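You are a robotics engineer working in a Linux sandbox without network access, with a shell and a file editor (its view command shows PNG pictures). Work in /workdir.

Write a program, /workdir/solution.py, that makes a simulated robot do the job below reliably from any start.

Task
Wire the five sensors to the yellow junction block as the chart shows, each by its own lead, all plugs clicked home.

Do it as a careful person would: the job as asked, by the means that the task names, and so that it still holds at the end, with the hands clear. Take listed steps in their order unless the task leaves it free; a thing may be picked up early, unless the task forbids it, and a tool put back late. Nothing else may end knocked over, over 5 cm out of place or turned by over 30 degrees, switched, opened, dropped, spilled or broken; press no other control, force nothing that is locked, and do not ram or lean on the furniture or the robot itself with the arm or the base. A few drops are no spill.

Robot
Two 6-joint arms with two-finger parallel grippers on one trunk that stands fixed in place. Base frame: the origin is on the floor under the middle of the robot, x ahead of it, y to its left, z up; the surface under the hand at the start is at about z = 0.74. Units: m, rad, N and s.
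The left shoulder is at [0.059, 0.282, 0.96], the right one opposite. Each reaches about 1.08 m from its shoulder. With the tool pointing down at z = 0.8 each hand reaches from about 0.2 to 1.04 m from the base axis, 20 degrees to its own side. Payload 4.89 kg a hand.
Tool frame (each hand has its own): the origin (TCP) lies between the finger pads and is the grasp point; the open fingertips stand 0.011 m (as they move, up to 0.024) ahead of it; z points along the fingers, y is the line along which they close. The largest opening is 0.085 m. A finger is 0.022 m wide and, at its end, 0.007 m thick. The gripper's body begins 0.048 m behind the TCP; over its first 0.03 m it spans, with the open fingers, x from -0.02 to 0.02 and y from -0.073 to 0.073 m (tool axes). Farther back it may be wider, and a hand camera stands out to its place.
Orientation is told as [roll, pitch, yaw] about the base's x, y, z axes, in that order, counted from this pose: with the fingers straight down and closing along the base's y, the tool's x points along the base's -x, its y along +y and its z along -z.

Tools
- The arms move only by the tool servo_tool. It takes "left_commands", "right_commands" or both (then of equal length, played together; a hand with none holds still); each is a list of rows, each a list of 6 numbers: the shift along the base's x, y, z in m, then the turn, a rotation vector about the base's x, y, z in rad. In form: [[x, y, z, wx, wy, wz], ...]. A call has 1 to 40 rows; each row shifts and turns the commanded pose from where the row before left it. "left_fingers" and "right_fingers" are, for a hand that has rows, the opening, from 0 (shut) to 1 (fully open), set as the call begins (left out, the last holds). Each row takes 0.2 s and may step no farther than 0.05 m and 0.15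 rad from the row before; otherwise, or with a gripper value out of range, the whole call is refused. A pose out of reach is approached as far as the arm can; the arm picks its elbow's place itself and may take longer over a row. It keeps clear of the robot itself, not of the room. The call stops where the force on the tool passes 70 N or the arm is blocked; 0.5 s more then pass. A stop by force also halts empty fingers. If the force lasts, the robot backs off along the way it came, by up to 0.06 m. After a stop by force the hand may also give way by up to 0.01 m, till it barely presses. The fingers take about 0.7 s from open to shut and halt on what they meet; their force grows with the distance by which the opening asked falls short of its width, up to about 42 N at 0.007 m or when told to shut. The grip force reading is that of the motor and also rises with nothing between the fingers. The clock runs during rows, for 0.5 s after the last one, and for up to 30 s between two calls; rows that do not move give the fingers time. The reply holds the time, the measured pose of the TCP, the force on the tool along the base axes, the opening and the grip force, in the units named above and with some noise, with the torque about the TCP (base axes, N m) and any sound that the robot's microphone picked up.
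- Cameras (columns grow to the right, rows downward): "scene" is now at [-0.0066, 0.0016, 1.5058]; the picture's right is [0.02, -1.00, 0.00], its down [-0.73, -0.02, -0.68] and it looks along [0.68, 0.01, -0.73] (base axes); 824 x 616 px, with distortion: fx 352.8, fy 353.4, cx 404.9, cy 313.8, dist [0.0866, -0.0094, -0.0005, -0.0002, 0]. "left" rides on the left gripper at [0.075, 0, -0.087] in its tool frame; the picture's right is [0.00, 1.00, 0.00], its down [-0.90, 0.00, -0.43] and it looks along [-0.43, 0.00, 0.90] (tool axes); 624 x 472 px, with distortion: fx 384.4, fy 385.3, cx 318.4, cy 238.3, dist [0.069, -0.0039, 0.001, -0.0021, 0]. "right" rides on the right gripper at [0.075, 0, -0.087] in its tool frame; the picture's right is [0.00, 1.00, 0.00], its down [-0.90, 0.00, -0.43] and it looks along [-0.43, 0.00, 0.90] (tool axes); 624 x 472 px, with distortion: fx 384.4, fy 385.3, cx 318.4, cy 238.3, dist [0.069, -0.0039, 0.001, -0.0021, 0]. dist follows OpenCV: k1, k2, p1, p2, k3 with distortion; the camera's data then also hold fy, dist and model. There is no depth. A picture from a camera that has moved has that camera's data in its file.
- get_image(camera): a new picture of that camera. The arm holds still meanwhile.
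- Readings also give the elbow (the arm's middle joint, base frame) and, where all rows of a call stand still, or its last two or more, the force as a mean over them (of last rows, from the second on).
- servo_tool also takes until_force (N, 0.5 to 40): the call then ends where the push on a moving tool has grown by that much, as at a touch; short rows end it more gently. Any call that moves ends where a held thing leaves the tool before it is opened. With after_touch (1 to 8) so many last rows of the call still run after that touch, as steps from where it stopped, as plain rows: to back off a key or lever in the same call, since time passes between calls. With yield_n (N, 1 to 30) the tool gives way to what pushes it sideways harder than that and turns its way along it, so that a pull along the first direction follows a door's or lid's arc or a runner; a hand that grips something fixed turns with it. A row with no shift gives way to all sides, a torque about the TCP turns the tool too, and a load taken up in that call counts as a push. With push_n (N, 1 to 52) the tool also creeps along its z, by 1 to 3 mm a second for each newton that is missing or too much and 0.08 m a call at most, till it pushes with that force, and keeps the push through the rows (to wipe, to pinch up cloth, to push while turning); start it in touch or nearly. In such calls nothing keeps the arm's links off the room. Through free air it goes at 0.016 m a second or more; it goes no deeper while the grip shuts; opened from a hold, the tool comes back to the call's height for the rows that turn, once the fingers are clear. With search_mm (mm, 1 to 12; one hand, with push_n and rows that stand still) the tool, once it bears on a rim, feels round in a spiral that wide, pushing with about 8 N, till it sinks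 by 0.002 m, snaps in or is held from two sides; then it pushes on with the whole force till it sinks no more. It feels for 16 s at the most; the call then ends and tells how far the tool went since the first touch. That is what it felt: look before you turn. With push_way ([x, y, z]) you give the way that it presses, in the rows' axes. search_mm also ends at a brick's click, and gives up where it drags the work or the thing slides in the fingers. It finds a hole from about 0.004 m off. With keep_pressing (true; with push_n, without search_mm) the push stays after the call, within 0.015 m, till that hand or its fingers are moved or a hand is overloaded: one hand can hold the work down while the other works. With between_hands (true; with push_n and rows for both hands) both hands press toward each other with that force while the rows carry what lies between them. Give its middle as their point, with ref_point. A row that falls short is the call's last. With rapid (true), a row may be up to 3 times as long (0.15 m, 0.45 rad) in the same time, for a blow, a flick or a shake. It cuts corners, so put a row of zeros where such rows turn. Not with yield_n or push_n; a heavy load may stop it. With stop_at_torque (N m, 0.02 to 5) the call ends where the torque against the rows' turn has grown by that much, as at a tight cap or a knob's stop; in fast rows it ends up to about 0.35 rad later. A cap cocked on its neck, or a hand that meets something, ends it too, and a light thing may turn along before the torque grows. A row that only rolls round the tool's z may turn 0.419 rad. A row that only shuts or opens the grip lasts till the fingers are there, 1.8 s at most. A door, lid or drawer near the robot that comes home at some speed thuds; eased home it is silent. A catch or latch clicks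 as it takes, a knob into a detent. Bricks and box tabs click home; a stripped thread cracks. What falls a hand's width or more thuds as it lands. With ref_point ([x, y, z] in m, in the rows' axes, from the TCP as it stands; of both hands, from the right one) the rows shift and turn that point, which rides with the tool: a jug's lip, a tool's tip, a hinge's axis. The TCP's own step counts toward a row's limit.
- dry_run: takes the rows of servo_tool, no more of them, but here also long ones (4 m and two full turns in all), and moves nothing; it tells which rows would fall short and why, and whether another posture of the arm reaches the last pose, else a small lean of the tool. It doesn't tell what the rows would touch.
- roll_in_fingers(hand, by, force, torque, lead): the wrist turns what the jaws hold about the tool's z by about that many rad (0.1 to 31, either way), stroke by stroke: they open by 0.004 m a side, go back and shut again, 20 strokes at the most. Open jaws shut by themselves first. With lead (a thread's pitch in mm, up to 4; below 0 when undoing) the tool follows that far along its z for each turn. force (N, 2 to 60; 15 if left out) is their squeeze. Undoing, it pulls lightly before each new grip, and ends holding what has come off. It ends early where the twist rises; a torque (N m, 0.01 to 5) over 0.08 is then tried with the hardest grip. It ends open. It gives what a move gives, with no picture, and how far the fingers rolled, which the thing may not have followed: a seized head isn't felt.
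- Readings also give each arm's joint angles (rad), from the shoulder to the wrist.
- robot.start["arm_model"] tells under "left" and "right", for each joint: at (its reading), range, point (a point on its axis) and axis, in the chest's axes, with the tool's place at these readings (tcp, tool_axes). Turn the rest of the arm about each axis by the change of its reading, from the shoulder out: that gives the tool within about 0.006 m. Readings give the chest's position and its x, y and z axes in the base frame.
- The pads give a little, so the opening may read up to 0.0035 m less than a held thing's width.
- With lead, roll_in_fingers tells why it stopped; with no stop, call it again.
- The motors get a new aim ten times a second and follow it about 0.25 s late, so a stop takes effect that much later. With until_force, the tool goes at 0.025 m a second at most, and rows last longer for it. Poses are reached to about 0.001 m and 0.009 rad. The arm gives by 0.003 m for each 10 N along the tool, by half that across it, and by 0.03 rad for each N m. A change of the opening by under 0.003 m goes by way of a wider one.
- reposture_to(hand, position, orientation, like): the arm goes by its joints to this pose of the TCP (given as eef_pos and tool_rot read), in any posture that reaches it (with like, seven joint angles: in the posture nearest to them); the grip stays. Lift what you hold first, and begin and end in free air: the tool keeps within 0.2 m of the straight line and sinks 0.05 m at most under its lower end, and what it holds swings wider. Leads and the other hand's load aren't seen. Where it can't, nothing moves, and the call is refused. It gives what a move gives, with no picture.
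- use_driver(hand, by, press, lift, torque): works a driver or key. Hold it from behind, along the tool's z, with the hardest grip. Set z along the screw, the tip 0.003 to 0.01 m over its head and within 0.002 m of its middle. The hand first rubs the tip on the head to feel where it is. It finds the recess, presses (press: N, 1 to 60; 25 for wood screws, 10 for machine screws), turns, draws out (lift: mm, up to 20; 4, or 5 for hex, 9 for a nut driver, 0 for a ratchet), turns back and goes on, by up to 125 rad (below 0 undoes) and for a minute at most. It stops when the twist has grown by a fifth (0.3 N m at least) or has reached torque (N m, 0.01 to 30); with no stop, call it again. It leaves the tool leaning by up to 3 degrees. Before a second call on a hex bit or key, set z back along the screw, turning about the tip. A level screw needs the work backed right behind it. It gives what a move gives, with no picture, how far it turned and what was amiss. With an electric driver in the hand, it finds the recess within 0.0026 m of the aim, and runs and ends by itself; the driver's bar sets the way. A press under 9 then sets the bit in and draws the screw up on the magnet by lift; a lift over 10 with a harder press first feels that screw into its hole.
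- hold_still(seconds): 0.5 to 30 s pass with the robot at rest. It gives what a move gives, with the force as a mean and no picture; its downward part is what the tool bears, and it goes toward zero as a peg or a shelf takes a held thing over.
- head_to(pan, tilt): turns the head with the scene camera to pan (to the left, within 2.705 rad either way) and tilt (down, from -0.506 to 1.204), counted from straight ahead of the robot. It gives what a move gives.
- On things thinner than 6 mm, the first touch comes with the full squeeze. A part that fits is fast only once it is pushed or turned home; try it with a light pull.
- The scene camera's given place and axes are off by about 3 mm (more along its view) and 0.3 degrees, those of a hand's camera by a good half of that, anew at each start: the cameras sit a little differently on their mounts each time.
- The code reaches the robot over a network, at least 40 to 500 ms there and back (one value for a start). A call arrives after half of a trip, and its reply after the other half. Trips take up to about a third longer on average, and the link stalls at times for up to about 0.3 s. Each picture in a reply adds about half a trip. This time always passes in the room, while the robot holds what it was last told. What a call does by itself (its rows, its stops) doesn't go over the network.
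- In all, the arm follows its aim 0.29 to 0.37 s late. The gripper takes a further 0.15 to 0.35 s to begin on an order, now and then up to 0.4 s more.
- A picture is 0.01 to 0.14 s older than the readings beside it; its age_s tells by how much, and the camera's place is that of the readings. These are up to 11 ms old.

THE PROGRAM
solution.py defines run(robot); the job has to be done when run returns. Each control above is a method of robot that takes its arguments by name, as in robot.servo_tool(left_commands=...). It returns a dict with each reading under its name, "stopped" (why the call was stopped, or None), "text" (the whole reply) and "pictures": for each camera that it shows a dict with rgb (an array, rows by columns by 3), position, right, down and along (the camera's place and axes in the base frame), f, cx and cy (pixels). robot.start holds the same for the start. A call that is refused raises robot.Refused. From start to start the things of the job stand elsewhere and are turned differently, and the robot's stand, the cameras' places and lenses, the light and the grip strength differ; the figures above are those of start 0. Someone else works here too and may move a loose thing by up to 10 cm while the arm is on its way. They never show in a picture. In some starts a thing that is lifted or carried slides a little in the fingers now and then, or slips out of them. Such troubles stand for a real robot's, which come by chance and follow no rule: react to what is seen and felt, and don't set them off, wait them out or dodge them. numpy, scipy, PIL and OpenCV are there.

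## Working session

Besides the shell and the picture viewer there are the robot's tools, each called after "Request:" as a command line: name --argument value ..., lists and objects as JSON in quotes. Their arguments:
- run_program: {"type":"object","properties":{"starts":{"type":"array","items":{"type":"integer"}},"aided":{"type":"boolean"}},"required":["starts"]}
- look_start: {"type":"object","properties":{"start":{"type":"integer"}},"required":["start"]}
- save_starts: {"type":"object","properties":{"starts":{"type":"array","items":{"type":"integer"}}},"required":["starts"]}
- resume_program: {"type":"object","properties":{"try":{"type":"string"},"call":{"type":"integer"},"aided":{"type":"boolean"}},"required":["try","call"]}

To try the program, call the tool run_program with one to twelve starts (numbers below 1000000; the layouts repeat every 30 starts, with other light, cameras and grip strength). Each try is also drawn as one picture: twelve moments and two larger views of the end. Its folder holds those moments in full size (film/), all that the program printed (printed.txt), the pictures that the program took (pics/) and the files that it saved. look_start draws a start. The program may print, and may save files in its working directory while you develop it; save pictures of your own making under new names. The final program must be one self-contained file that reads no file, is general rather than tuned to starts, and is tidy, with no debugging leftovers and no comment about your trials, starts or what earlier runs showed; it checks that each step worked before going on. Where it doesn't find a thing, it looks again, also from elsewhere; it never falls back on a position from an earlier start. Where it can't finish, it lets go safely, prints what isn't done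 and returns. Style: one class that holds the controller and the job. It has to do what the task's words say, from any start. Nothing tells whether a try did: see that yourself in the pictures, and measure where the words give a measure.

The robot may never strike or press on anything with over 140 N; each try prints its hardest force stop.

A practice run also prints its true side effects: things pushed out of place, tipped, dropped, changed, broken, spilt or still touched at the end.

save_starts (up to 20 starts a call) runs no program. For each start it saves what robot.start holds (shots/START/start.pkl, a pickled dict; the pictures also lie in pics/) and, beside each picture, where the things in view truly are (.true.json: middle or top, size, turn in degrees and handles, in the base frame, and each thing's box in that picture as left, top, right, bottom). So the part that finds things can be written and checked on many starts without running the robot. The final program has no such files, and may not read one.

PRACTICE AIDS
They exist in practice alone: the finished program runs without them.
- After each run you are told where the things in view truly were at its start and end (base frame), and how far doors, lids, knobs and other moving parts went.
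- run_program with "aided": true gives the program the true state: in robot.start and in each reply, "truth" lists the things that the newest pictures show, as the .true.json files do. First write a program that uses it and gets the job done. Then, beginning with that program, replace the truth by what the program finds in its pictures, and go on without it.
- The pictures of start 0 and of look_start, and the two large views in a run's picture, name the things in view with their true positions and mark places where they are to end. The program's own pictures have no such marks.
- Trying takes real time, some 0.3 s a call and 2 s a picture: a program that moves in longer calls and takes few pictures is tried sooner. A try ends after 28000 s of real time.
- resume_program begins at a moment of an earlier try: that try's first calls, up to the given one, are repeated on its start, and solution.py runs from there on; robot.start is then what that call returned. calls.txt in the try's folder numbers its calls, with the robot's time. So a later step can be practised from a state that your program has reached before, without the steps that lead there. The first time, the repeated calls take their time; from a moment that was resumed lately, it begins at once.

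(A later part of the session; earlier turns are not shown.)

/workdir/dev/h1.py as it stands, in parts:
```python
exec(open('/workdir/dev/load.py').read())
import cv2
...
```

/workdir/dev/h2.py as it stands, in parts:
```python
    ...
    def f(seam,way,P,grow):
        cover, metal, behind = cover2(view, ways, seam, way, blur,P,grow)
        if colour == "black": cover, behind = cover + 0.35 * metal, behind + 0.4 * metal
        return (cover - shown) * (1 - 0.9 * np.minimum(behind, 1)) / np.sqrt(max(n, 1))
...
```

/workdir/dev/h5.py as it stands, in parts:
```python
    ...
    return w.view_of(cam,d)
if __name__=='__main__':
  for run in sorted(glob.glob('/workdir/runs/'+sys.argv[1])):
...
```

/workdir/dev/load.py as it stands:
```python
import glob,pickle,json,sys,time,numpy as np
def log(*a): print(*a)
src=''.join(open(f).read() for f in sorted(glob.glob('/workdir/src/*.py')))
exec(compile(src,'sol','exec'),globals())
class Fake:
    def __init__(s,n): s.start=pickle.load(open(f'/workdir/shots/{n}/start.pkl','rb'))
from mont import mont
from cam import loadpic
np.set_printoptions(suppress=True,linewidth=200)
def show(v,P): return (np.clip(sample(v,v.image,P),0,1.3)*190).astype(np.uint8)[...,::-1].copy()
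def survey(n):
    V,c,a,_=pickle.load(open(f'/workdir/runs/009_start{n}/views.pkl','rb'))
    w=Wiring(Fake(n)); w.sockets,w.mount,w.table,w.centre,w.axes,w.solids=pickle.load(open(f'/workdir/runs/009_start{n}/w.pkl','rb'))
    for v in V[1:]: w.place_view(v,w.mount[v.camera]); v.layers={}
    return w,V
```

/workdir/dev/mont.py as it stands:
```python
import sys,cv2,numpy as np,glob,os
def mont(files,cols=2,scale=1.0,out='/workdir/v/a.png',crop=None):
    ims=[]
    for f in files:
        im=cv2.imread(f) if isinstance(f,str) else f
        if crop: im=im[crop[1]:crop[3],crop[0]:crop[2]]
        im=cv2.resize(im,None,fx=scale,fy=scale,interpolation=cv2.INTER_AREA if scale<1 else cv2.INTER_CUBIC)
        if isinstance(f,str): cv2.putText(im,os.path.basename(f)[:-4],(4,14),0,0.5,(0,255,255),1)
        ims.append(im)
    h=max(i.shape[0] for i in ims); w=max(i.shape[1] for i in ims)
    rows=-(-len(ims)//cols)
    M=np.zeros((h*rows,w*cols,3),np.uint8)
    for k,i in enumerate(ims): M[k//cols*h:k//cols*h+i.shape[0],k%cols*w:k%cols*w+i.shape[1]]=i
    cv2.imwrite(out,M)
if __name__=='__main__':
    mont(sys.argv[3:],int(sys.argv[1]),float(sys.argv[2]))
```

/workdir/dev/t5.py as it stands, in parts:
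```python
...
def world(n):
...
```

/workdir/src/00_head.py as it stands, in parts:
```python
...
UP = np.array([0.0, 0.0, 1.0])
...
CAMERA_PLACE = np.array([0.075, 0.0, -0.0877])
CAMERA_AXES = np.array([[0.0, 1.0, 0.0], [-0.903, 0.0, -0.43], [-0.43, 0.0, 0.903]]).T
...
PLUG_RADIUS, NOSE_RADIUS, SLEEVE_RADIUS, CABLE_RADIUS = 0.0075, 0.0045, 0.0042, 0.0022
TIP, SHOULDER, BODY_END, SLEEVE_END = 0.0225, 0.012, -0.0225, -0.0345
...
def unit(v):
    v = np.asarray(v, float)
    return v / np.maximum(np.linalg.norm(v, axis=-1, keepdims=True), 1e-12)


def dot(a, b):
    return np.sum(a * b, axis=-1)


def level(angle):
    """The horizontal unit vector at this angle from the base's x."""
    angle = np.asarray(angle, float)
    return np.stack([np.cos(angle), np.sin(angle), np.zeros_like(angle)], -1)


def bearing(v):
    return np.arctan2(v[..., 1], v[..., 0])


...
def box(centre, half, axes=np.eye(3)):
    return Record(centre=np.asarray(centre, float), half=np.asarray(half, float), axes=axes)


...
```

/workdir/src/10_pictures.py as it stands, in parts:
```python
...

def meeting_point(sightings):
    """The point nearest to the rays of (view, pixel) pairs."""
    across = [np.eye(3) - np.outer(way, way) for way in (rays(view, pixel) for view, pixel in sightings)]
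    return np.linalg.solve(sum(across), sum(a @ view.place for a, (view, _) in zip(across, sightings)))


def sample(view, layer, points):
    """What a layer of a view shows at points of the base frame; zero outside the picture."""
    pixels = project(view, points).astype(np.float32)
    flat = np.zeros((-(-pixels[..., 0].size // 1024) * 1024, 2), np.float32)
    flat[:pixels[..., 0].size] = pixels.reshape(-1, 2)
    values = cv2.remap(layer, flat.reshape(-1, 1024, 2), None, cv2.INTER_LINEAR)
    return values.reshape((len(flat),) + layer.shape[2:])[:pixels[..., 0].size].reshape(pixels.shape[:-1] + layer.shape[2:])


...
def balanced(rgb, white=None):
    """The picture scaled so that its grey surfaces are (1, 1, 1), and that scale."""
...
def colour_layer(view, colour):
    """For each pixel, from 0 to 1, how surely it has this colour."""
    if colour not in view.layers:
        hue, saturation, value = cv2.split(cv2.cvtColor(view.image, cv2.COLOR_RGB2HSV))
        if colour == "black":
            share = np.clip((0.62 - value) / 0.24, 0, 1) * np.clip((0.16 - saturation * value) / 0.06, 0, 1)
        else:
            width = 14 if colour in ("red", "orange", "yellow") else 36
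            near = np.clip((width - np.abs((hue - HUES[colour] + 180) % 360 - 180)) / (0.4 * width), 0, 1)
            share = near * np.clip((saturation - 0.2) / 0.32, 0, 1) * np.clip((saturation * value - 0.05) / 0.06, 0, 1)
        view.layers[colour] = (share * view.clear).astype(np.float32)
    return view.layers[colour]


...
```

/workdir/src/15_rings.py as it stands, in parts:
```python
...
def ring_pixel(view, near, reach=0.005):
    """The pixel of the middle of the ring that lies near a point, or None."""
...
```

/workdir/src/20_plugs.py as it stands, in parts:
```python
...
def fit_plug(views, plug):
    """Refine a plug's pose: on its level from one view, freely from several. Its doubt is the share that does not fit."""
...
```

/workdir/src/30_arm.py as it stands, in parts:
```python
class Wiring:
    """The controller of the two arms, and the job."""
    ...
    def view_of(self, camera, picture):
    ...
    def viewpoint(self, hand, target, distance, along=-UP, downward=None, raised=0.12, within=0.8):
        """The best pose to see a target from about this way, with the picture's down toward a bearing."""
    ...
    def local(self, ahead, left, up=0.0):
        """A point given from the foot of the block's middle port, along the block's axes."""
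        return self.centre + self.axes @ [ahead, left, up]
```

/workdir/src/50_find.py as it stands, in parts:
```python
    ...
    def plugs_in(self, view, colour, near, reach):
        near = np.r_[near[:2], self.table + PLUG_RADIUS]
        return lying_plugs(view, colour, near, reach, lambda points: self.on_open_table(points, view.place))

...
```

View /workdir/v/a.png

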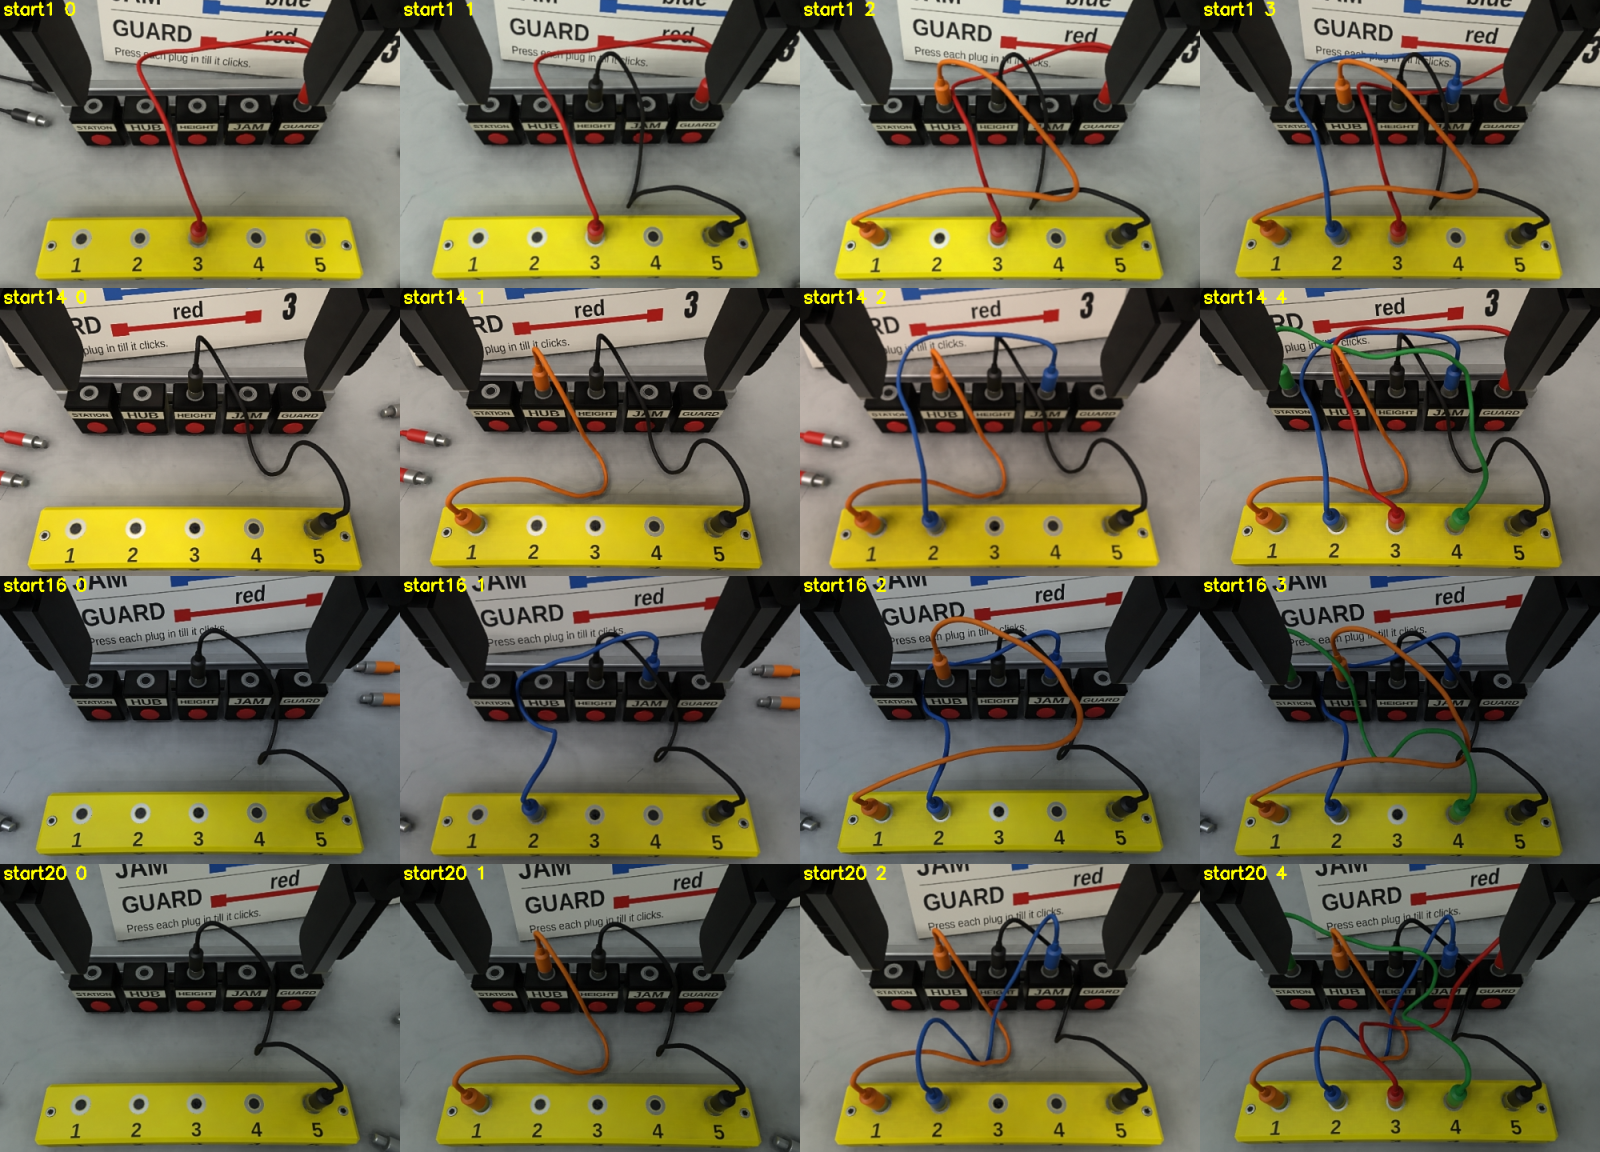

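```bash
cd /workdir; awk '$1>825' runs/027_start15/log.txt | grep -E "seen|FETCH|fit|down|grip " | cut -c1-250; grep -n get_image runs/027_start15/calls.txt | tail -14 | tr '\n' ' '; ls runs/027_start15/pics/*.png | tail -14 | xargs -n1 basename | tr '\n' ' '; ls runs/027_start25/pics/*.png | head -18 | xargs -n1 basename | tr '\n' ' '; python dev/mont.py 4 0.64 $(ls runs/027_start15/pics/*.png | tail -14 | head -12)
```

```text
 830.3 c317   seen red 2 True 1652 3.1498 2
 830.3 c317 FETCH {cost=3.1498 plug={colour=red seam=[0.6371 0.3838 0.7475] way=[-0.901   0.4337  0.    ] swell=1.0772 doubt=0.0955} hand=left slant=0.6109 opening=0.028 rank=0}
 847.2 c322   seen red 2 True 1637 4.7005 2
 847.2 c322 FETCH {cost=4.7005 plug={colour=red seam=[0.648  0.362  0.7475] way=[-0.9703 -0.2418  0.    ] swell=1.6289 doubt=0.049} hand=left slant=0.6109 opening=0.028 rank=0}
 854.2 c324   fit red err [-0.6 -0.  -0.5] tilt 90.0 90 doubt 0.1133
 864.7 c328   down [0.0065 0.0018 0.0089] [1.8 0.  2.6] True
 867.2 c329   grip left 0.0001 13.8 {colour=red seam=[-0.0073  0.      0.0407] way=[0.5678 0.     0.8232] sound=False failures=0}
 880.2 c334   seen red 2 True 1653 4.9955 2
 880.2 c334 FETCH {cost=4.9955 plug={colour=red seam=[0.6314 0.3826 0.7475] way=[-0.8917  0.4525  0.    ] swell=1.4746 doubt=0.1016} hand=left slant=0.6109 opening=0.028 rank=0}
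 886.3 c336   fit red err [-1.1  0.7 -2.5] tilt 90.0 99 doubt 0.1433
 897.0 c341   down [ 0.0057 -0.0021  0.0112] [ 0.  -0.4  4.8] True
 899.7 c342   grip left 0.0001 14.5 {colour=red seam=[-0.0083  0.      0.0399] way=[0.5653 0.     0.8249] sound=False failures=0}
 913.0 c347   seen red 2 True 2219 4.761 2
 913.0 c347 FETCH {cost=4.761 plug={colour=red seam=[0.636  0.3658 0.7475] way=[-0.9604 -0.2786  0.    ] swell=1.9333 doubt=0.0917} hand=left slant=0.6109 opening=0.028 rank=0}
 920.3 c349   fit red err [-9.4 23.  -0.5] tilt 90.0 90 doubt 0.0823
 932.2 c354   down [ 0.0055 -0.0014  0.0097] [0.2 1.1 3.9] True
 935.0 c355   grip left 0.0 14.7 {colour=red seam=[-0.0081 -0.      0.0397] way=[ 0.5678 -0.      0.8232] sound=False failures=0}
289:289 750.8 s get_image 291:291 756.2 s get_image 294:294 769.5 s get_image 304:304 795.7 s get_image 306:306 803.3 s get_image 317:317 830.5 s get_image 319:319 836.1 s get_image 322:322 847.4 s get_image 324:324 854.4 s get_image 334:334 880.4 s get_image 336:336 886.5 s get_image 347:347 913.1 s get_image 349:349 920.4 s get_image 360:360 949.6 s get_image 333_left.png 335_left.png 339_left.png 349_left.png 351_left.png 363_left.png 365_left.png 368_left.png 371_left.png 381_left.png 383_left.png 395_left.png 397_left.png 409_left.png 000_left.png 000_right.png 000_scene.png 003_scene.png 005_left.png 008_left.png 011_left.png 015_right.png 017_right.png 020_right.png 024_left.png 027_left.png 030_left.png 035_left.png 038_left.png 045_left.png 055_right.png 058_right.png 
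```

View /workdir/v/a.png

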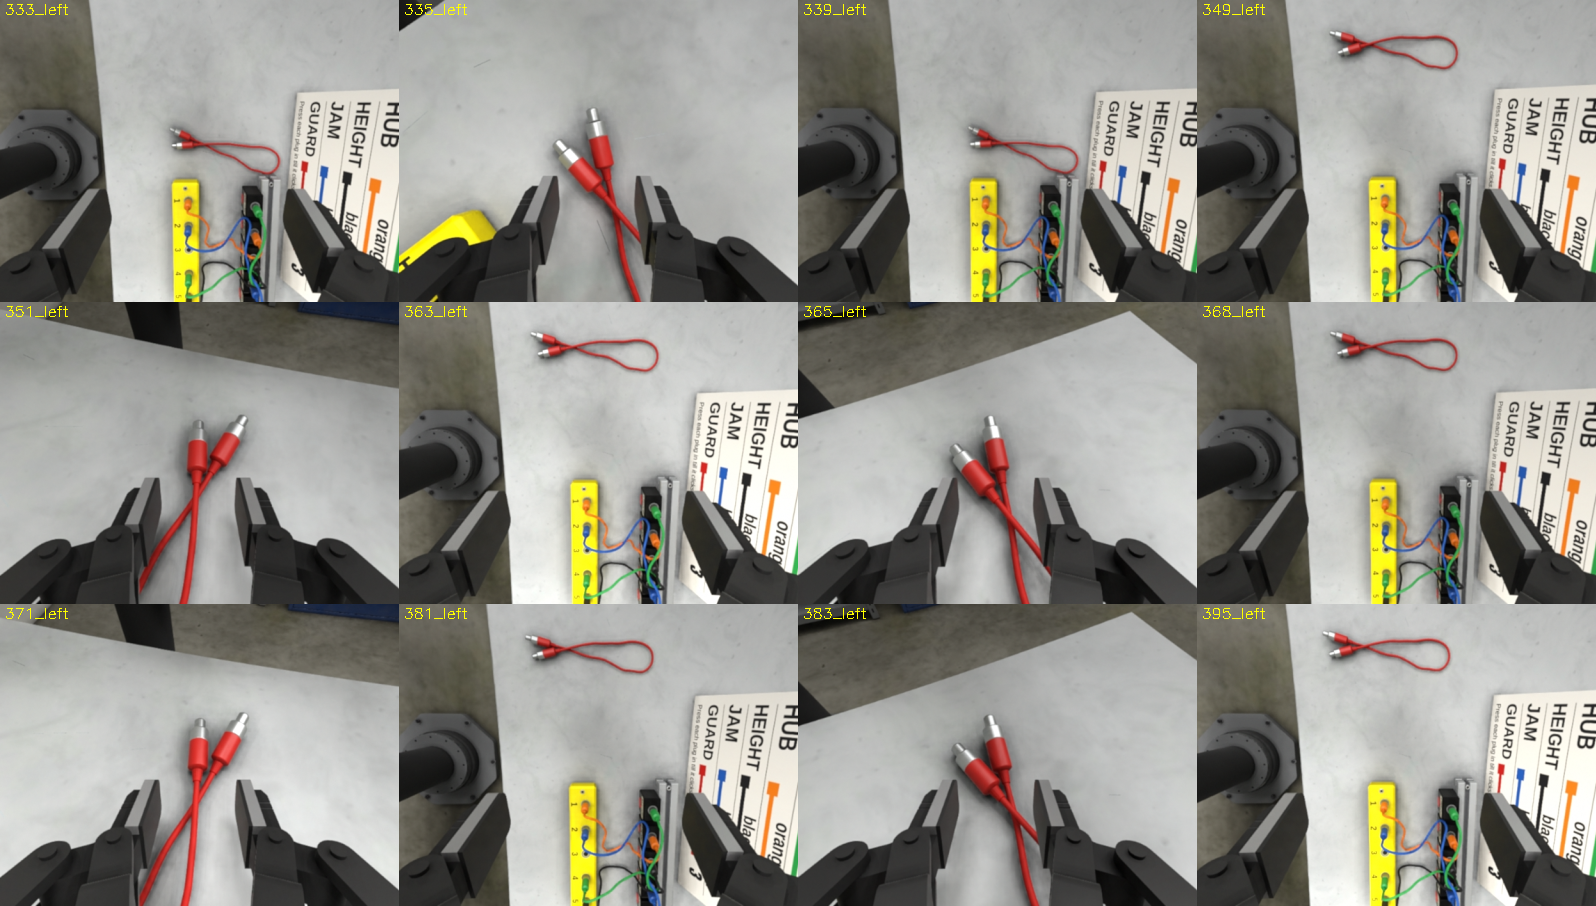

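```bash
cd /workdir; python dev/mont.py 2 1.2 runs/027_start25/pics/027_left.png runs/027_start25/pics/030_left.png
```

```text
(no output)
```

View /workdir/v/a.png

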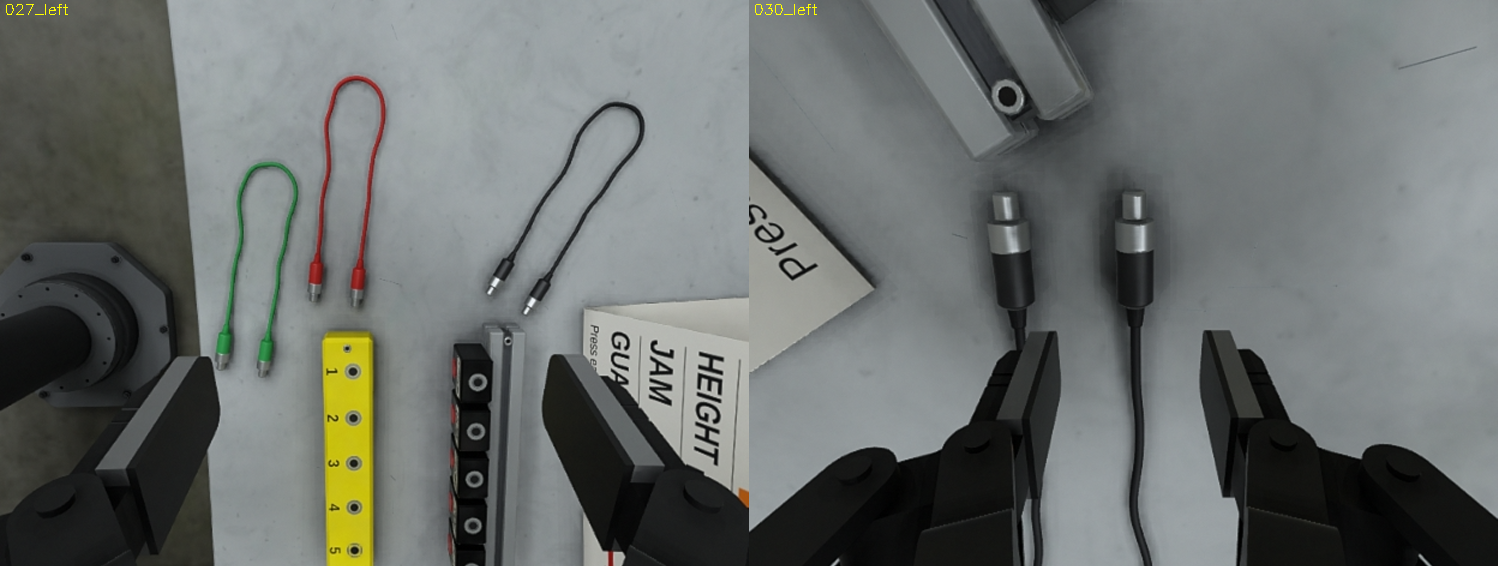

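```bash
cd /workdir/dev; cat cam.py | head -30; cat h5.py | head -30; cat > b1.py <<'E'
exec(open('/workdir/dev/load.py').read())
def restore(v):
    v=Record(**vars(v)); v.image,v.white=balanced(v.rgb); v.layers={}; v.clear=v.clear.astype(np.float32); return v
def pic_view(run,name,w):
    j=json.load(open(f'/workdir/runs/{run}/pics/{name}.json')); j['rgb']=cv2.imread(f'/workdir/runs/{run}/pics/{name}.png')[...,::-1].copy()
    return j
if __name__=='__main__':
    st=pickle.load(open('/workdir/runs/027_start25/state.pkl','rb'))
    w=Wiring(Fake(25)); vars(w).update(st)
    j=pic_view('027_start25','030_left',w); print({k:v for k,v in j.items() if k!='rgb'})
    v=w.view_of('left',j); v.clear[:]=1; v.clear[275:,:262]=0; v.clear[275:,375:]=0
    print(v.white); print(v.image[215,285:360:2].max(-1).round(2)); print(v.image[160:290:3,321].max(-1).round(2))
    print(w.plugs_in(v,'black',np.array([0.9313,0.263,0.7493]),0.06))
    p=Record(colour='black',seam=np.array([0.9313,0.263,0.7493]),way=np.array([-0.4878,-0.8729,0]))
    print(fit_plug([v],p))
    mont([(colour_layer(v,'black')*255).astype(np.uint8)[...,None].repeat(3,2)],1,1.0)
E
python b1.py
```

```text
import json,cv2,numpy as np
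def loadpic(path):
    d=json.load(open(path[:-4]+'.json')); d={k:(np.array(v) if isinstance(v,list) else v) for k,v in d.items()}
    d['rgb']=cv2.imread(path)[:,:,::-1].copy(); return d
class Cam:
    def __init__(s,d):
        if isinstance(d,str): d=loadpic(d)
        s.rgb=d['rgb']; s.p=np.array(d['position'],float); s.R=np.c_[d['right'],d['down'],d['along']]
        s.K=np.array([[d['f'],0,d['cx']],[0,d['fy'],d['cy']],[0,0,1.]]); s.D=np.array(d['dist'],float)
    def rays(s,uv):
        n=cv2.undistortPoints(np.array(uv,float).reshape(-1,1,2),s.K,s.D).reshape(-1,2)
        r=np.c_[n,np.ones(len(n))]@s.R.T; return r/np.linalg.norm(r,axis=1)[:,None]
    def at(s,uv,z):
        r=s.rays(uv); return s.p+r*((z-s.p[2])/r[:,2])[:,None]
    def proj(s,P):
        c=(np.array(P,float).reshape(-1,3)-s.p)@s.R
        return cv2.projectPoints(c,np.zeros(3),np.zeros(3),s.K,s.D)[0].reshape(-1,2)
def tri(obs):
    A=np.zeros((3,3));b=np.zeros(3)
    for c,uv in obs:
        r=c.rays(uv)[0];M=np.eye(3)-np.outer(r,r);A+=M;b+=M@c.p
    P=np.linalg.solve(A,b); return P.round(4),[ (c.proj(P)[0]-uv).round(1).tolist() for c,uv in obs]
exec(open('/workdir/dev/t5.py').read().split("if __name__")[0])
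import os
def log(*a): pass
def restore(run):
    n=int(run.split('start')[1]); w=Wiring(Fake(n)); st=pickle.load(open(f'{run}/state.pkl','rb'))
    for k in ('mount','table','centre','axes','solids','chart','sockets'): setattr(w,k,st[k])
    return w,n
def viewfrom(w,f):
    d=loadpic(f); cam=f.split('_')[-1][:-4]
    R=np.c_[d['right'],d['down'],d['along']]@CAMERA_AXES.T; R=Rotation.from_matrix(R).as_matrix(); P=d['position']-R@CAMERA_PLACE
    w.pose=lambda h:(P,R) if h==cam else w.parking_pose(h)
    return w.view_of(cam,d)
if __name__=='__main__':
  for run in sorted(glob.glob('/workdir/runs/'+sys.argv[1])):
    w,n=restore(run); _,T=world(n)
    for f in sorted(glob.glob(run+'/pics/*.png')):
        d=json.load(open(f[:-4]+'.json'))
        if 'scene' in f or '/000' in f or abs(d['position'][2]-1.26)>0.04 or d['along'][2]>-0.9: continue
        v=viewfrom(w,f); side=np.sign(v.place[1]-w.centre[1]); line=f"{n} {os.path.basename(f)[:5]}"; t=time.time()
        for c in LEADS:
            P=w.plugs_in(v,c,w.local(0.03,0.31*side),0.26)
            if P: line+=f" | {c[:3]}"
            for p in P:
                e=min([(np.linalg.norm((middle_of(p)-middle_of(q))[:2]),dot(p.way,q.way)) for q in T.get(c,[])]+[(1,0)])
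                line+=f" {'' if e[0]<0.01 and e[1]>0.9 else 'R' if e[0]<0.01 else 'X'}{p.doubt:.2f}/{p.swell:.1f}"
        print(line,round(time.time()-t,1))
{'position': [0.908, 0.2192, 0.9217], 'right': [-0.8716, 0.4903, -0.0023], 'down': [0.4588, 0.8171, 0.3492], 'along': [0.173, 0.3033, -0.937], 'f': 384.4, 'cx': 318.4, 'cy': 238.3, 'fy': 385.3, 'dist': [0.069, -0.0039, 0.001, -0.0021, 0], 'model': 'radial', 'age_s': 0.022}
[125.528595 131.47183  132.72679 ]
[0.64 0.58 0.56 0.51 0.4  0.36 0.32 0.3  0.29 0.27 0.29 0.19 0.14 0.15 0.17 0.18 0.2  0.22 0.26 0.32 0.37 0.41 0.37 0.27 0.21 0.21 0.46 0.56 0.58 0.59 0.61 0.63 0.65 0.7  0.71 0.71 0.74 0.76]
[0.56 0.9  1.21 1.18 1.17 1.12 1.05 0.8  0.28 0.68 0.99 0.95 0.95 0.92 0.93 0.89 0.98 0.41 0.26 0.26 0.26 0.25 0.24 0.24 0.24 0.22 0.22 0.21 0.21 0.21 0.21 0.22 0.3  0.15 0.16 0.17 0.19 0.19 0.18
 0.19 0.19 0.19 0.19 0.2 ]
[namespace(colour='black', seam=array([0.97162664, 0.24034323, 0.74931545]), way=array([-0.53683213, -0.84368908,  0.        ]), swell=np.float64(1.6551367377782684), doubt=np.float64(0.1537277729372089))]
namespace(colour='black', seam=array([0.93401546, 0.26176668, 0.7493    ]), way=array([-0.42788885, -0.90383136,  0.        ]), swell=np.float64(4.307911143202104), doubt=np.float64(0.27237635968505497))
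```

```bash
cd /workdir/dev; nproc; cat > b2.py <<'E'
exec(open('/workdir/dev/b1.py').read().split("if __name__")[0])
def log(*a): pass
mode=sys.argv[1]
_cl=colour_layer
def colour_layer(view,colour):
    if colour=='black' and colour not in view.layers and mode!='old':
        hue,s,v=cv2.split(cv2.cvtColor(view.image,cv2.COLOR_RGB2HSV))
        if mode=='low': share=np.clip((0.54-v)/0.22,0,1)
        else:
            k=int(mode[3:]); g=cv2.morphologyEx(cv2.blur(v,(7,7)),cv2.MORPH_CLOSE,np.ones((k,k),np.uint8)); g=np.clip(cv2.blur(g,(15,15)),0.6,1.0)
            share=np.clip((0.62-v/g)/0.24,0,1)
        view.layers[colour]=(share*np.clip((0.16-s*v)/0.06,0,1)*view.clear).astype(np.float32)
    return _cl(view,colour)
L=[];Hg=[]
for run in sorted(glob.glob('/workdir/runs/02[2-7]_*')):
    try: ly=pickle.load(open(run+'/lying.pkl','rb')); hg=pickle.load(open(run+'/hang.pkl','rb'))
    except Exception: continue
    for d in ly:
        if d['near'].colour=='black' and d['truth']:
            v=restore(d['views'][0]); p=fit_plug([v],Record(colour='black',seam=d['plug'].seam+[0.001,0.001,0],way=d['plug'].way))
            e=(p.seam-0.006*p.way-d['truth'][0]['centre'])
            if np.linalg.norm(e)<0.01: L.append((dot(e,p.way)*1e3,dot(e,np.cross(UP,p.way))*1e3,p.doubt,p.swell))
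    for d in hg:
        if d['colour']=='black' and d['truth'] and d['plug']:
            vs=[restore(v) for v in d['views']]; p=fit_plug(vs,d['plug'])
            if p: e=(p.seam-0.006*p.way-d['truth'][0]['centre'])*1e3; Hg.append((np.hypot(*e[:2]),e[2],p.doubt,p.swell))
print(mode,len(L),len(Hg)); print(np.percentile(L,[0,10,50,90,100],axis=0).T.round(2)); print(np.percentile(Hg,[0,10,50,90,100],axis=0).T.round(2))
st=pickle.load(open('/workdir/runs/027_start25/state.pkl','rb'))
w=Wiring(Fake(25)); vars(w).update(st)
v=w.view_of('left',pic_view('027_start25','030_left',w)); v.clear[:]=1; v.clear[275:,:262]=0; v.clear[275:,375:]=0
print(fit_plug([v],Record(colour='black',seam=np.array([0.9313,0.263,0.7493]),way=np.array([-0.4878,-0.8729,0]))))
E
for m in old low loc61 loc91; do OMP_NUM_THREADS=1 python b2.py $m > /tmp/b2_$m.txt & done; wait; cat /tmp/b2_*.txt; grep sockets ../runs/027_*/log.txt | cut -c1-130
```

```text
2
loc61 37 39
[[-3.19 -2.07 -1.23 -0.22  0.58]
 [-1.31 -0.45  0.26  1.05  1.61]
 [ 0.02  0.02  0.02  0.06  0.33]
 [-0.46 -0.42 -0.06  0.38  0.9 ]]
[[ 0.14  0.48  0.93  1.37 10.65]
 [-3.68 -0.6  -0.01  0.92  1.41]
 [ 0.03  0.03  0.03  0.06  0.54]
 [-1.05 -0.92 -0.72 -0.51 -0.38]]
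namespace(colour='black', seam=array([0.93290068, 0.26251704, 0.7493    ]), way=array([-0.45658864, -0.88967793,  0.        ]), swell=np.float64(2.6447327171977664), doubt=np.float64(0.17757278828154993))
loc91 37 39
[[-3.37 -2.07 -1.23 -0.27  0.6 ]
 [-1.38 -0.44  0.29  1.09  1.82]
 [ 0.02  0.02  0.02  0.05  0.34]
 [-0.42 -0.28  0.04  0.49  1.11]]
[[ 0.14  0.48  0.93  1.37 10.65]
 [-3.68 -0.6  -0.01  0.92  1.41]
 [ 0.03  0.03  0.03  0.06  0.54]
 [-1.05 -0.92 -0.72 -0.51 -0.38]]
namespace(colour='black', seam=array([0.93289246, 0.2625548 , 0.7493    ]), way=array([-0.45485287, -0.8905666 ,  0.        ]), swell=np.float64(2.747264306882847), doubt=np.float64(0.1684997044653924))
low 37 39
[[-3.11 -1.98 -1.11 -0.2   0.6 ]
 [-1.32 -0.53  0.21  0.96  1.59]
 [ 0.02  0.02  0.03  0.07  0.33]
 [-0.57 -0.46 -0.24  0.03  1.11]]
[[ 0.08  0.49  0.93  1.39 10.48]
 [-3.65 -0.58  0.03  0.98  1.47]
 [ 0.03  0.04  0.05  0.08  0.48]
 [-1.3  -1.17 -0.93 -0.67 -0.53]]
namespace(colour='black', seam=array([0.93385204, 0.26187072, 0.7493    ]), way=array([-0.41576887, -0.90947031,  0.        ]), swell=np.float64(2.8910026110906446), doubt=np.float64(0.2231401280892401))
old 37 39
[[-3.37 -2.24 -1.28 -0.39  0.51]
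 [-1.8  -0.45  0.29  1.1   1.94]
 [ 0.02  0.02  0.02  0.05  0.34]
 [-0.23 -0.1   0.33  0.72  2.44]]
[[ 0.14  0.48  0.93  1.37 10.65]
 [-3.68 -0.6  -0.01  0.92  1.41]
 [ 0.03  0.03  0.03  0.06  0.54]
 [-1.05 -0.92 -0.72 -0.51 -0.38]]
namespace(colour='black', seam=array([0.93401546, 0.26176668, 0.7493    ]), way=array([-0.42788885, -0.90383136,  0.        ]), swell=np.float64(4.307911143202104), doubt=np.float64(0.27237635968505497))
../runs/027_start1/log.txt:  41.4 c16 sockets [ 0.6161 -0.0004  0.7724 -0.0029  0.75   -0.0008  0.8023 -0.0022] [ 0.4 -0.5 -0.9 -0
../runs/027_start12/log.txt:  41.0 c16 sockets [ 0.716   0.0503  0.7728 -0.0041  0.8499  0.0496  0.8027 -0.0047] [-0.5  1.1 -1.6  
../runs/027_start14/log.txt:  41.0 c16 sockets [ 0.5659 -0.0001  0.7724  0.0032  0.7     0.0002  0.8024  0.003 ] [-0.9  0.6  0.4 -
../runs/027_start15/log.txt:  42.0 c16 sockets [ 0.7159 -0.0492  0.772  -0.0021  0.85   -0.0496  0.802  -0.0031] [ 2.7  0.5  0.2  
../runs/027_start16/log.txt:  39.5 c16 sockets [0.6156 0.0495 0.7724 0.0016 0.7496 0.0497 0.802  0.0016] [-1.  -0.8 -0.7  1.4  0.8
../runs/027_start19/log.txt:  42.5 c16 sockets [ 0.5658  0.0004  0.7722 -0.0033  0.6997 -0.      0.802  -0.0019] [-1.1 -0.5 -1.  -
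../runs/027_start20/log.txt:  41.6 c16 sockets [0.7158 0.0001 0.7725 0.0015 0.8498 0.0003 0.8027 0.0005] [-0.2 -1.   0.2 -2.4  0.3
../runs/027_start21/log.txt:  44.7 c16 sockets [ 0.6655  0.0499  0.7725 -0.0005  0.7997  0.0497  0.8025 -0.0009] [ 1.1 -0.6 -0.1 -
../runs/027_start22/log.txt:  42.0 c16 sockets [ 0.7662  0.0504  0.772  -0.0034  0.9002  0.0498  0.802  -0.004 ] [ 0.8  1.4  0.4 -
../runs/027_start25/log.txt:  43.4 c16 sockets [ 0.7659  0.0504  0.7738 -0.0025  0.8999  0.05    0.8044 -0.0026] [ 0.4  1.2 -1.4  
../runs/027_start26/log.txt:  48.4 c16 sockets [ 0.7666 -0.0497  0.7721  0.0001  0.9006 -0.0496  0.8023 -0.0004] [-0.5 -0.2  0.3  
../runs/027_start9/log.txt:  41.1 c16 sockets [ 0.716   0.0501  0.7734  0.0005  0.8501  0.0501  0.8039 -0.0006] [ 0.   2.4 -3.7 -1
```

```bash
cd /workdir; python - <<'E'
def sub(f,a,b):
    s=open(f).read(); assert a in s,(f,a); open(f,'w').write(s.replace(a,b,1))
sub('src/10_pictures.py','''            share = np.clip((0.62 - value) / 0.24, 0, 1) * np.clip((0.16 - saturation * value) / 0.06, 0, 1)
''','''            around = cv2.morphologyEx(cv2.blur(value, (7, 7)), cv2.MORPH_CLOSE, np.ones((91, 91), np.uint8))
            light = np.clip(cv2.blur(around, (15, 15)), 0.6, 1.0)
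            share = np.clip((0.62 - value / light) / 0.24, 0, 1) * np.clip((0.16 - saturation * value) / 0.06, 0, 1)
''')
s=open('src/10_pictures.py').read()
i=s.index('def meeting_point'); j=s.index('def sample')
open('src/10_pictures.py','w').write(s[:i]+s[j:])
E
grep -n meeting_point src/*; cd dev; cat > s1.py <<'E'
exec(open('/workdir/dev/b1.py').read().split("if __name__")[0])
def strip(view,socket):
    hs=np.arange(0.046,-0.004,-0.0004); fa=bearing(view.place-socket)+np.arcsin(np.linspace(-0.95,0.95,31))
    return show(view,socket+hs[:,None,None]*UP+PLUG_RADIUS*level(fa))
rows=[]
for run in sorted(glob.glob('/workdir/runs/027_*')):
    S=pickle.load(open(run+'/seats.pkl','rb')); s=S[-1]; row=[]
    for key in [('sensor',2),('port',4),('sensor',3),('port',3)]:
        for v in s['views']: row.append(np.pad(strip(restore(v),s['sockets'][key]),((2,2),(2,2),(0,0))))
    s=S[0]
    for key in [('sensor',1),('port',1)]:
        for v in s['views'][:2]: row.append(np.pad(strip(restore(v),s['sockets'][key]),((2,2),(2,2),(0,0))))
    rows.append(np.hstack(row))
mont(rows,2,1.4)
E
python s1.py
```

```text
(no output)
```

View /workdir/v/a.png

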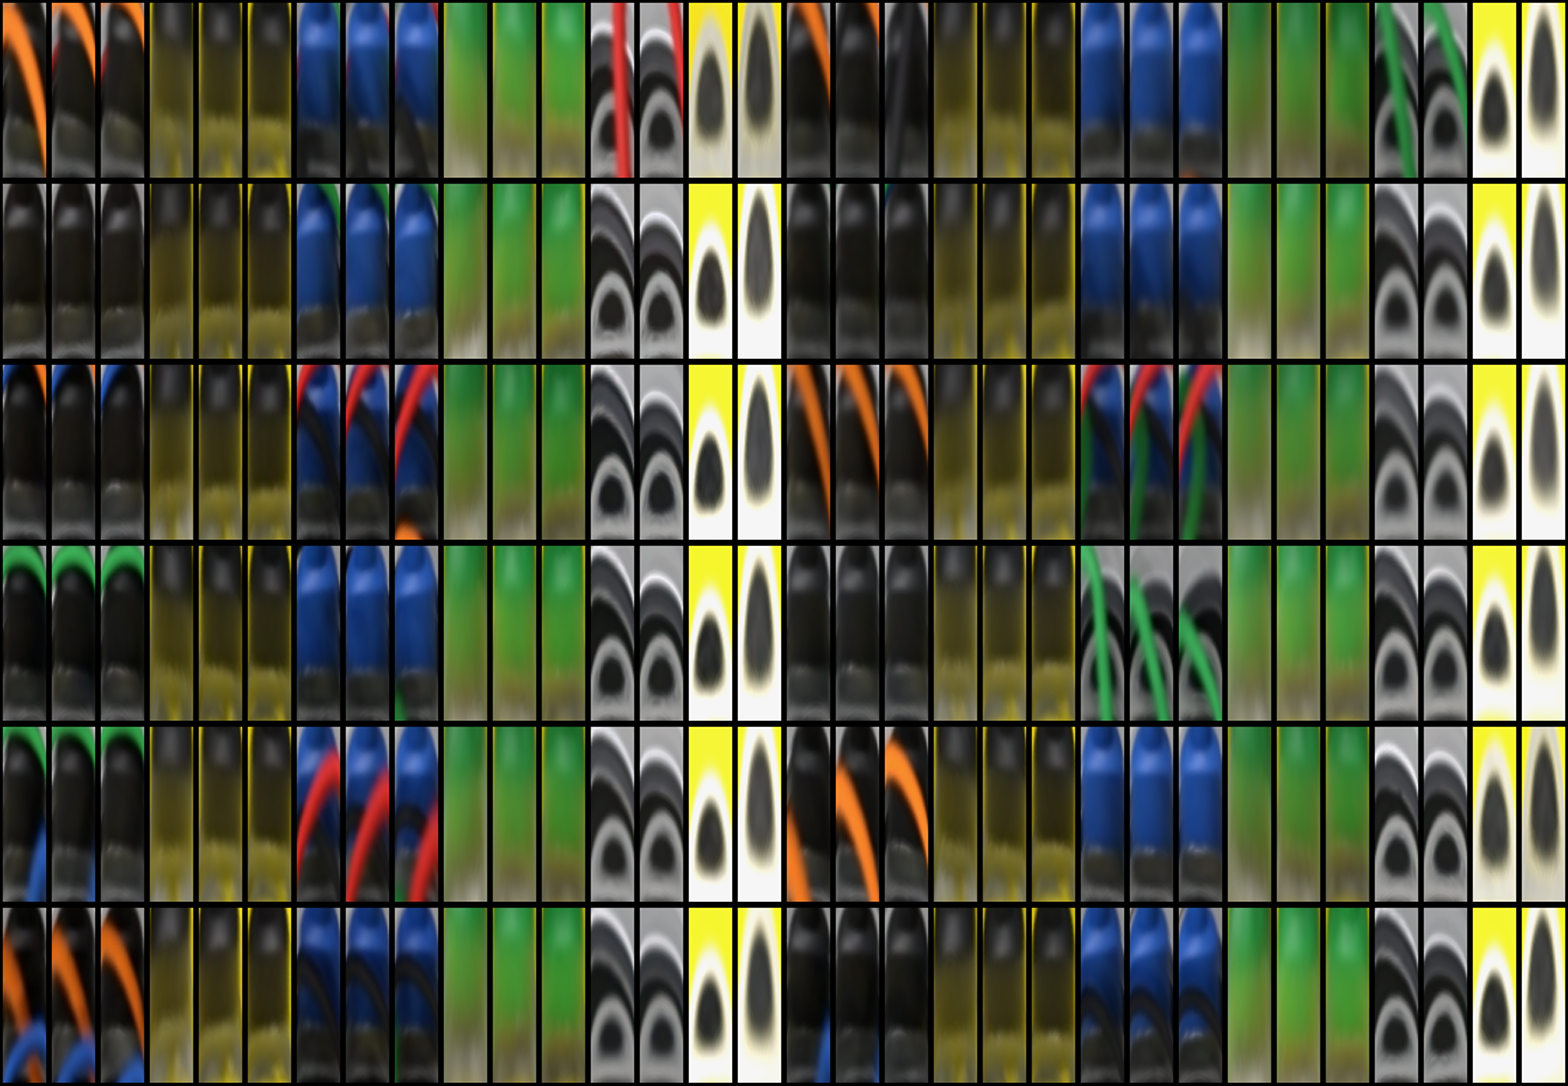

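```bash
cd /workdir; cat >> src/20_plugs.py <<'E'
def standing_height(views, colour, socket):
    """How high over a socket the seam of the plug in it stands; None if the socket is empty."""
    heights, edges, shares = np.arange(0.007, 0.0231, 0.0002), 0, []
    for view in views:
        face = socket + PLUG_RADIUS * level(bearing(view.place - socket) + np.linspace(-0.8, 0.8, 15))
        upper, lower = (sample(view, view.image, face + (heights[:, None, None] + offset) * UP) for offset in (0.001, -0.001))
        steps = (upper - lower) / (0.3 + (upper + lower).mean(-1, keepdims=True))
        clear = sample(view, view.clear, face + SHOULDER * UP).min()
        edges = edges + clear * np.linalg.norm(np.median(steps, 1), axis=-1)
        shares.append(sample(view, colour_layer(view, colour), face + np.arange(0.024, 0.036, 0.001)[:, None, None] * UP).mean())
    if max(shares) < 0.3 or any(ring_pixel(view, socket, 0.002) is not None for view in views):
        return None
    return heights[np.argmax(edges)]


E
cd dev; cat > s2.py <<'E'
exec(open('/workdir/dev/b1.py').read().split("if __name__")[0])
import collections
wiring={("sensor",a):c for c,a,b in (("green",0,3),("orange",1,0),("black",2,4),("blue",3,1),("red",4,2))}
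wiring.update({("port",b):c for c,a,b in (("green",0,3),("orange",1,0),("black",2,4),("blue",3,1),("red",4,2))})
D=collections.defaultdict(list); E=collections.defaultdict(list)
for run in sorted(glob.glob('/workdir/runs/'+sys.argv[1]+'_*')):
    try: S=pickle.load(open(run+'/seats.pkl','rb'))
    except Exception: continue
    for s in S:
        V=[restore(v) for v in s['views']]
        for key,c in wiring.items():
            h=standing_height(V,c,s['sockets'][key])
            if key in s['plugged']: D[key,c].append(-99 if h is None else (h-SHOULDER)*1e3)
            else: E[key,c].append(h is None)
        if s is S[0]:
            for key in wiring:
                if key not in s['plugged']: E['asblack',key[0]].append(standing_height(V,'black',s['sockets'][key]) is None)
for k in sorted(D): print(k,len(D[k]),np.sort(D[k]).round(1)[[0,1,len(D[k])//2,-3,-2,-1]],'empty found',sum(E[k]),len(E[k]))
for k in ('sensor','port'): print(k,sum(E['asblack',k]),len(E['asblack',k]))
print([ (np.degrees(np.arccos(-v.axes[2,2])).round(),np.degrees(bearing(v.axes[:,2])).round()) for v in V])
E
python s2.py 027
```

```text
(('port', 0), 'orange') 38 [-5.  -5.  -0.2  2.   2.2  3.2] empty found 18 18
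(('port', 1), 'blue') 29 [-99.  -99.  -99.    0.8   1.4   2. ] empty found 27 27
(('port', 2), 'red') 21 [-99 -99 -99 -99 -99 -99] empty found 35 35
(('port', 3), 'green') 24 [-99 -99 -99 -99 -99 -99] empty found 32 32
(('port', 4), 'black') 51 [-99.  -99.  -99.    1.6   1.6   1.8] empty found 5 5
(('sensor', 0), 'green') 24 [-99.  -99.  -99.   -0.4  -0.    0.4] empty found 32 32
(('sensor', 1), 'orange') 38 [-99.  -99.  -99.   -1.6  -1.6  11. ] empty found 18 18
(('sensor', 2), 'black') 51 [-99.  -99.  -99.    0.6   0.8   0.8] empty found 5 5
(('sensor', 3), 'blue') 29 [-3.  -2.8 -1.4 11.  11.  11. ] empty found 27 27
(('sensor', 4), 'red') 21 [-99 -99 -99 -99 -99 -99] empty found 35 35
sensor 48 48
port 48 48
[(np.float64(27.0), np.float64(22.0)), (np.float64(27.0), np.float64(0.0)), (np.float64(27.0), np.float64(-21.0))]
```

```bash
cd /workdir/dev; cat > s3.py <<'E'
exec(open('/workdir/dev/t5.py').read().split("if __name__")[0])
for n in (14,1,9,22,26):
    w,_=world(n); w.plugged={k:'red' for k in w.sockets}
    w.cables=[box(w.local(0.07,0,0.095),[0.12,0.16,0.095],w.axes)]
    line=f"{n} {w.centre[:2].round(2)}"
    for hand,aside in (("left",-1.0),("left",-0.35),("right",0.35),("right",1.0)):
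        al=level(aside); f=w.viewpoint(hand,w.local(0.055,0,0.06),0.32,along=1.3*al-UP,downward=aside+np.pi,raised=0.12,within=0.4)
        if f is None: line+=" | none"; continue
        R=f[2]@CAMERA_AXES; v=Record(place=f[1]+f[2]@CAMERA_PLACE); way=unit(w.local(0.055,0,0.06)-v.place)
        line+=f" | tilt {np.degrees(np.arccos(-way[2])):.0f} b {np.degrees(bearing(way)):.0f} down {np.degrees(bearing(R[:,1])):.0f} tip {(f[1]-w.centre).round(2)}"
    print(line)
E
python s3.py
```

```text
14 [0.57 0.  ] | tilt 48 b -40 down -137 tip [-0.1   0.07  0.2 ] | tilt 40 b -20 down -130 tip [-0.1   0.01  0.21] | tilt 40 b 20 down 130 tip [-0.1  -0.01  0.21] | tilt 48 b 40 down 137 tip [-0.1  -0.07  0.2 ]
1 [0.62 0.  ] | tilt 56 b -40 down -156 tip [-0.11  0.09  0.16] | tilt 56 b -20 down 135 tip [-0.13  0.08  0.14] | tilt 56 b 20 down -135 tip [-0.13 -0.08  0.14] | tilt 56 b 40 down 156 tip [-0.11 -0.09  0.16]
9 [0.72 0.05] | tilt 56 b -40 down -156 tip [-0.11  0.09  0.16] | tilt 56 b -20 down -156 tip [-0.14  0.05  0.15] | tilt 48 b 20 down 165 tip [-0.12 -0.04  0.17] | tilt 56 b 40 down 156 tip [-0.11 -0.09  0.16]
22 [0.77 0.05] | tilt 56 b -40 down -156 tip [-0.11  0.09  0.16] | tilt 56 b -20 down -156 tip [-0.14  0.05  0.15] | tilt 56 b 20 down 156 tip [-0.14 -0.05  0.15] | tilt 56 b 40 down 156 tip [-0.11 -0.09  0.16]
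26 [ 0.77 -0.05] | tilt 56 b -40 down -156 tip [-0.11  0.09  0.16] | tilt 56 b -20 down -156 tip [-0.14  0.05  0.15] | tilt 56 b 20 down 156 tip [-0.14 -0.05  0.15] | tilt 56 b 40 down 156 tip [-0.11 -0.09  0.16]
```

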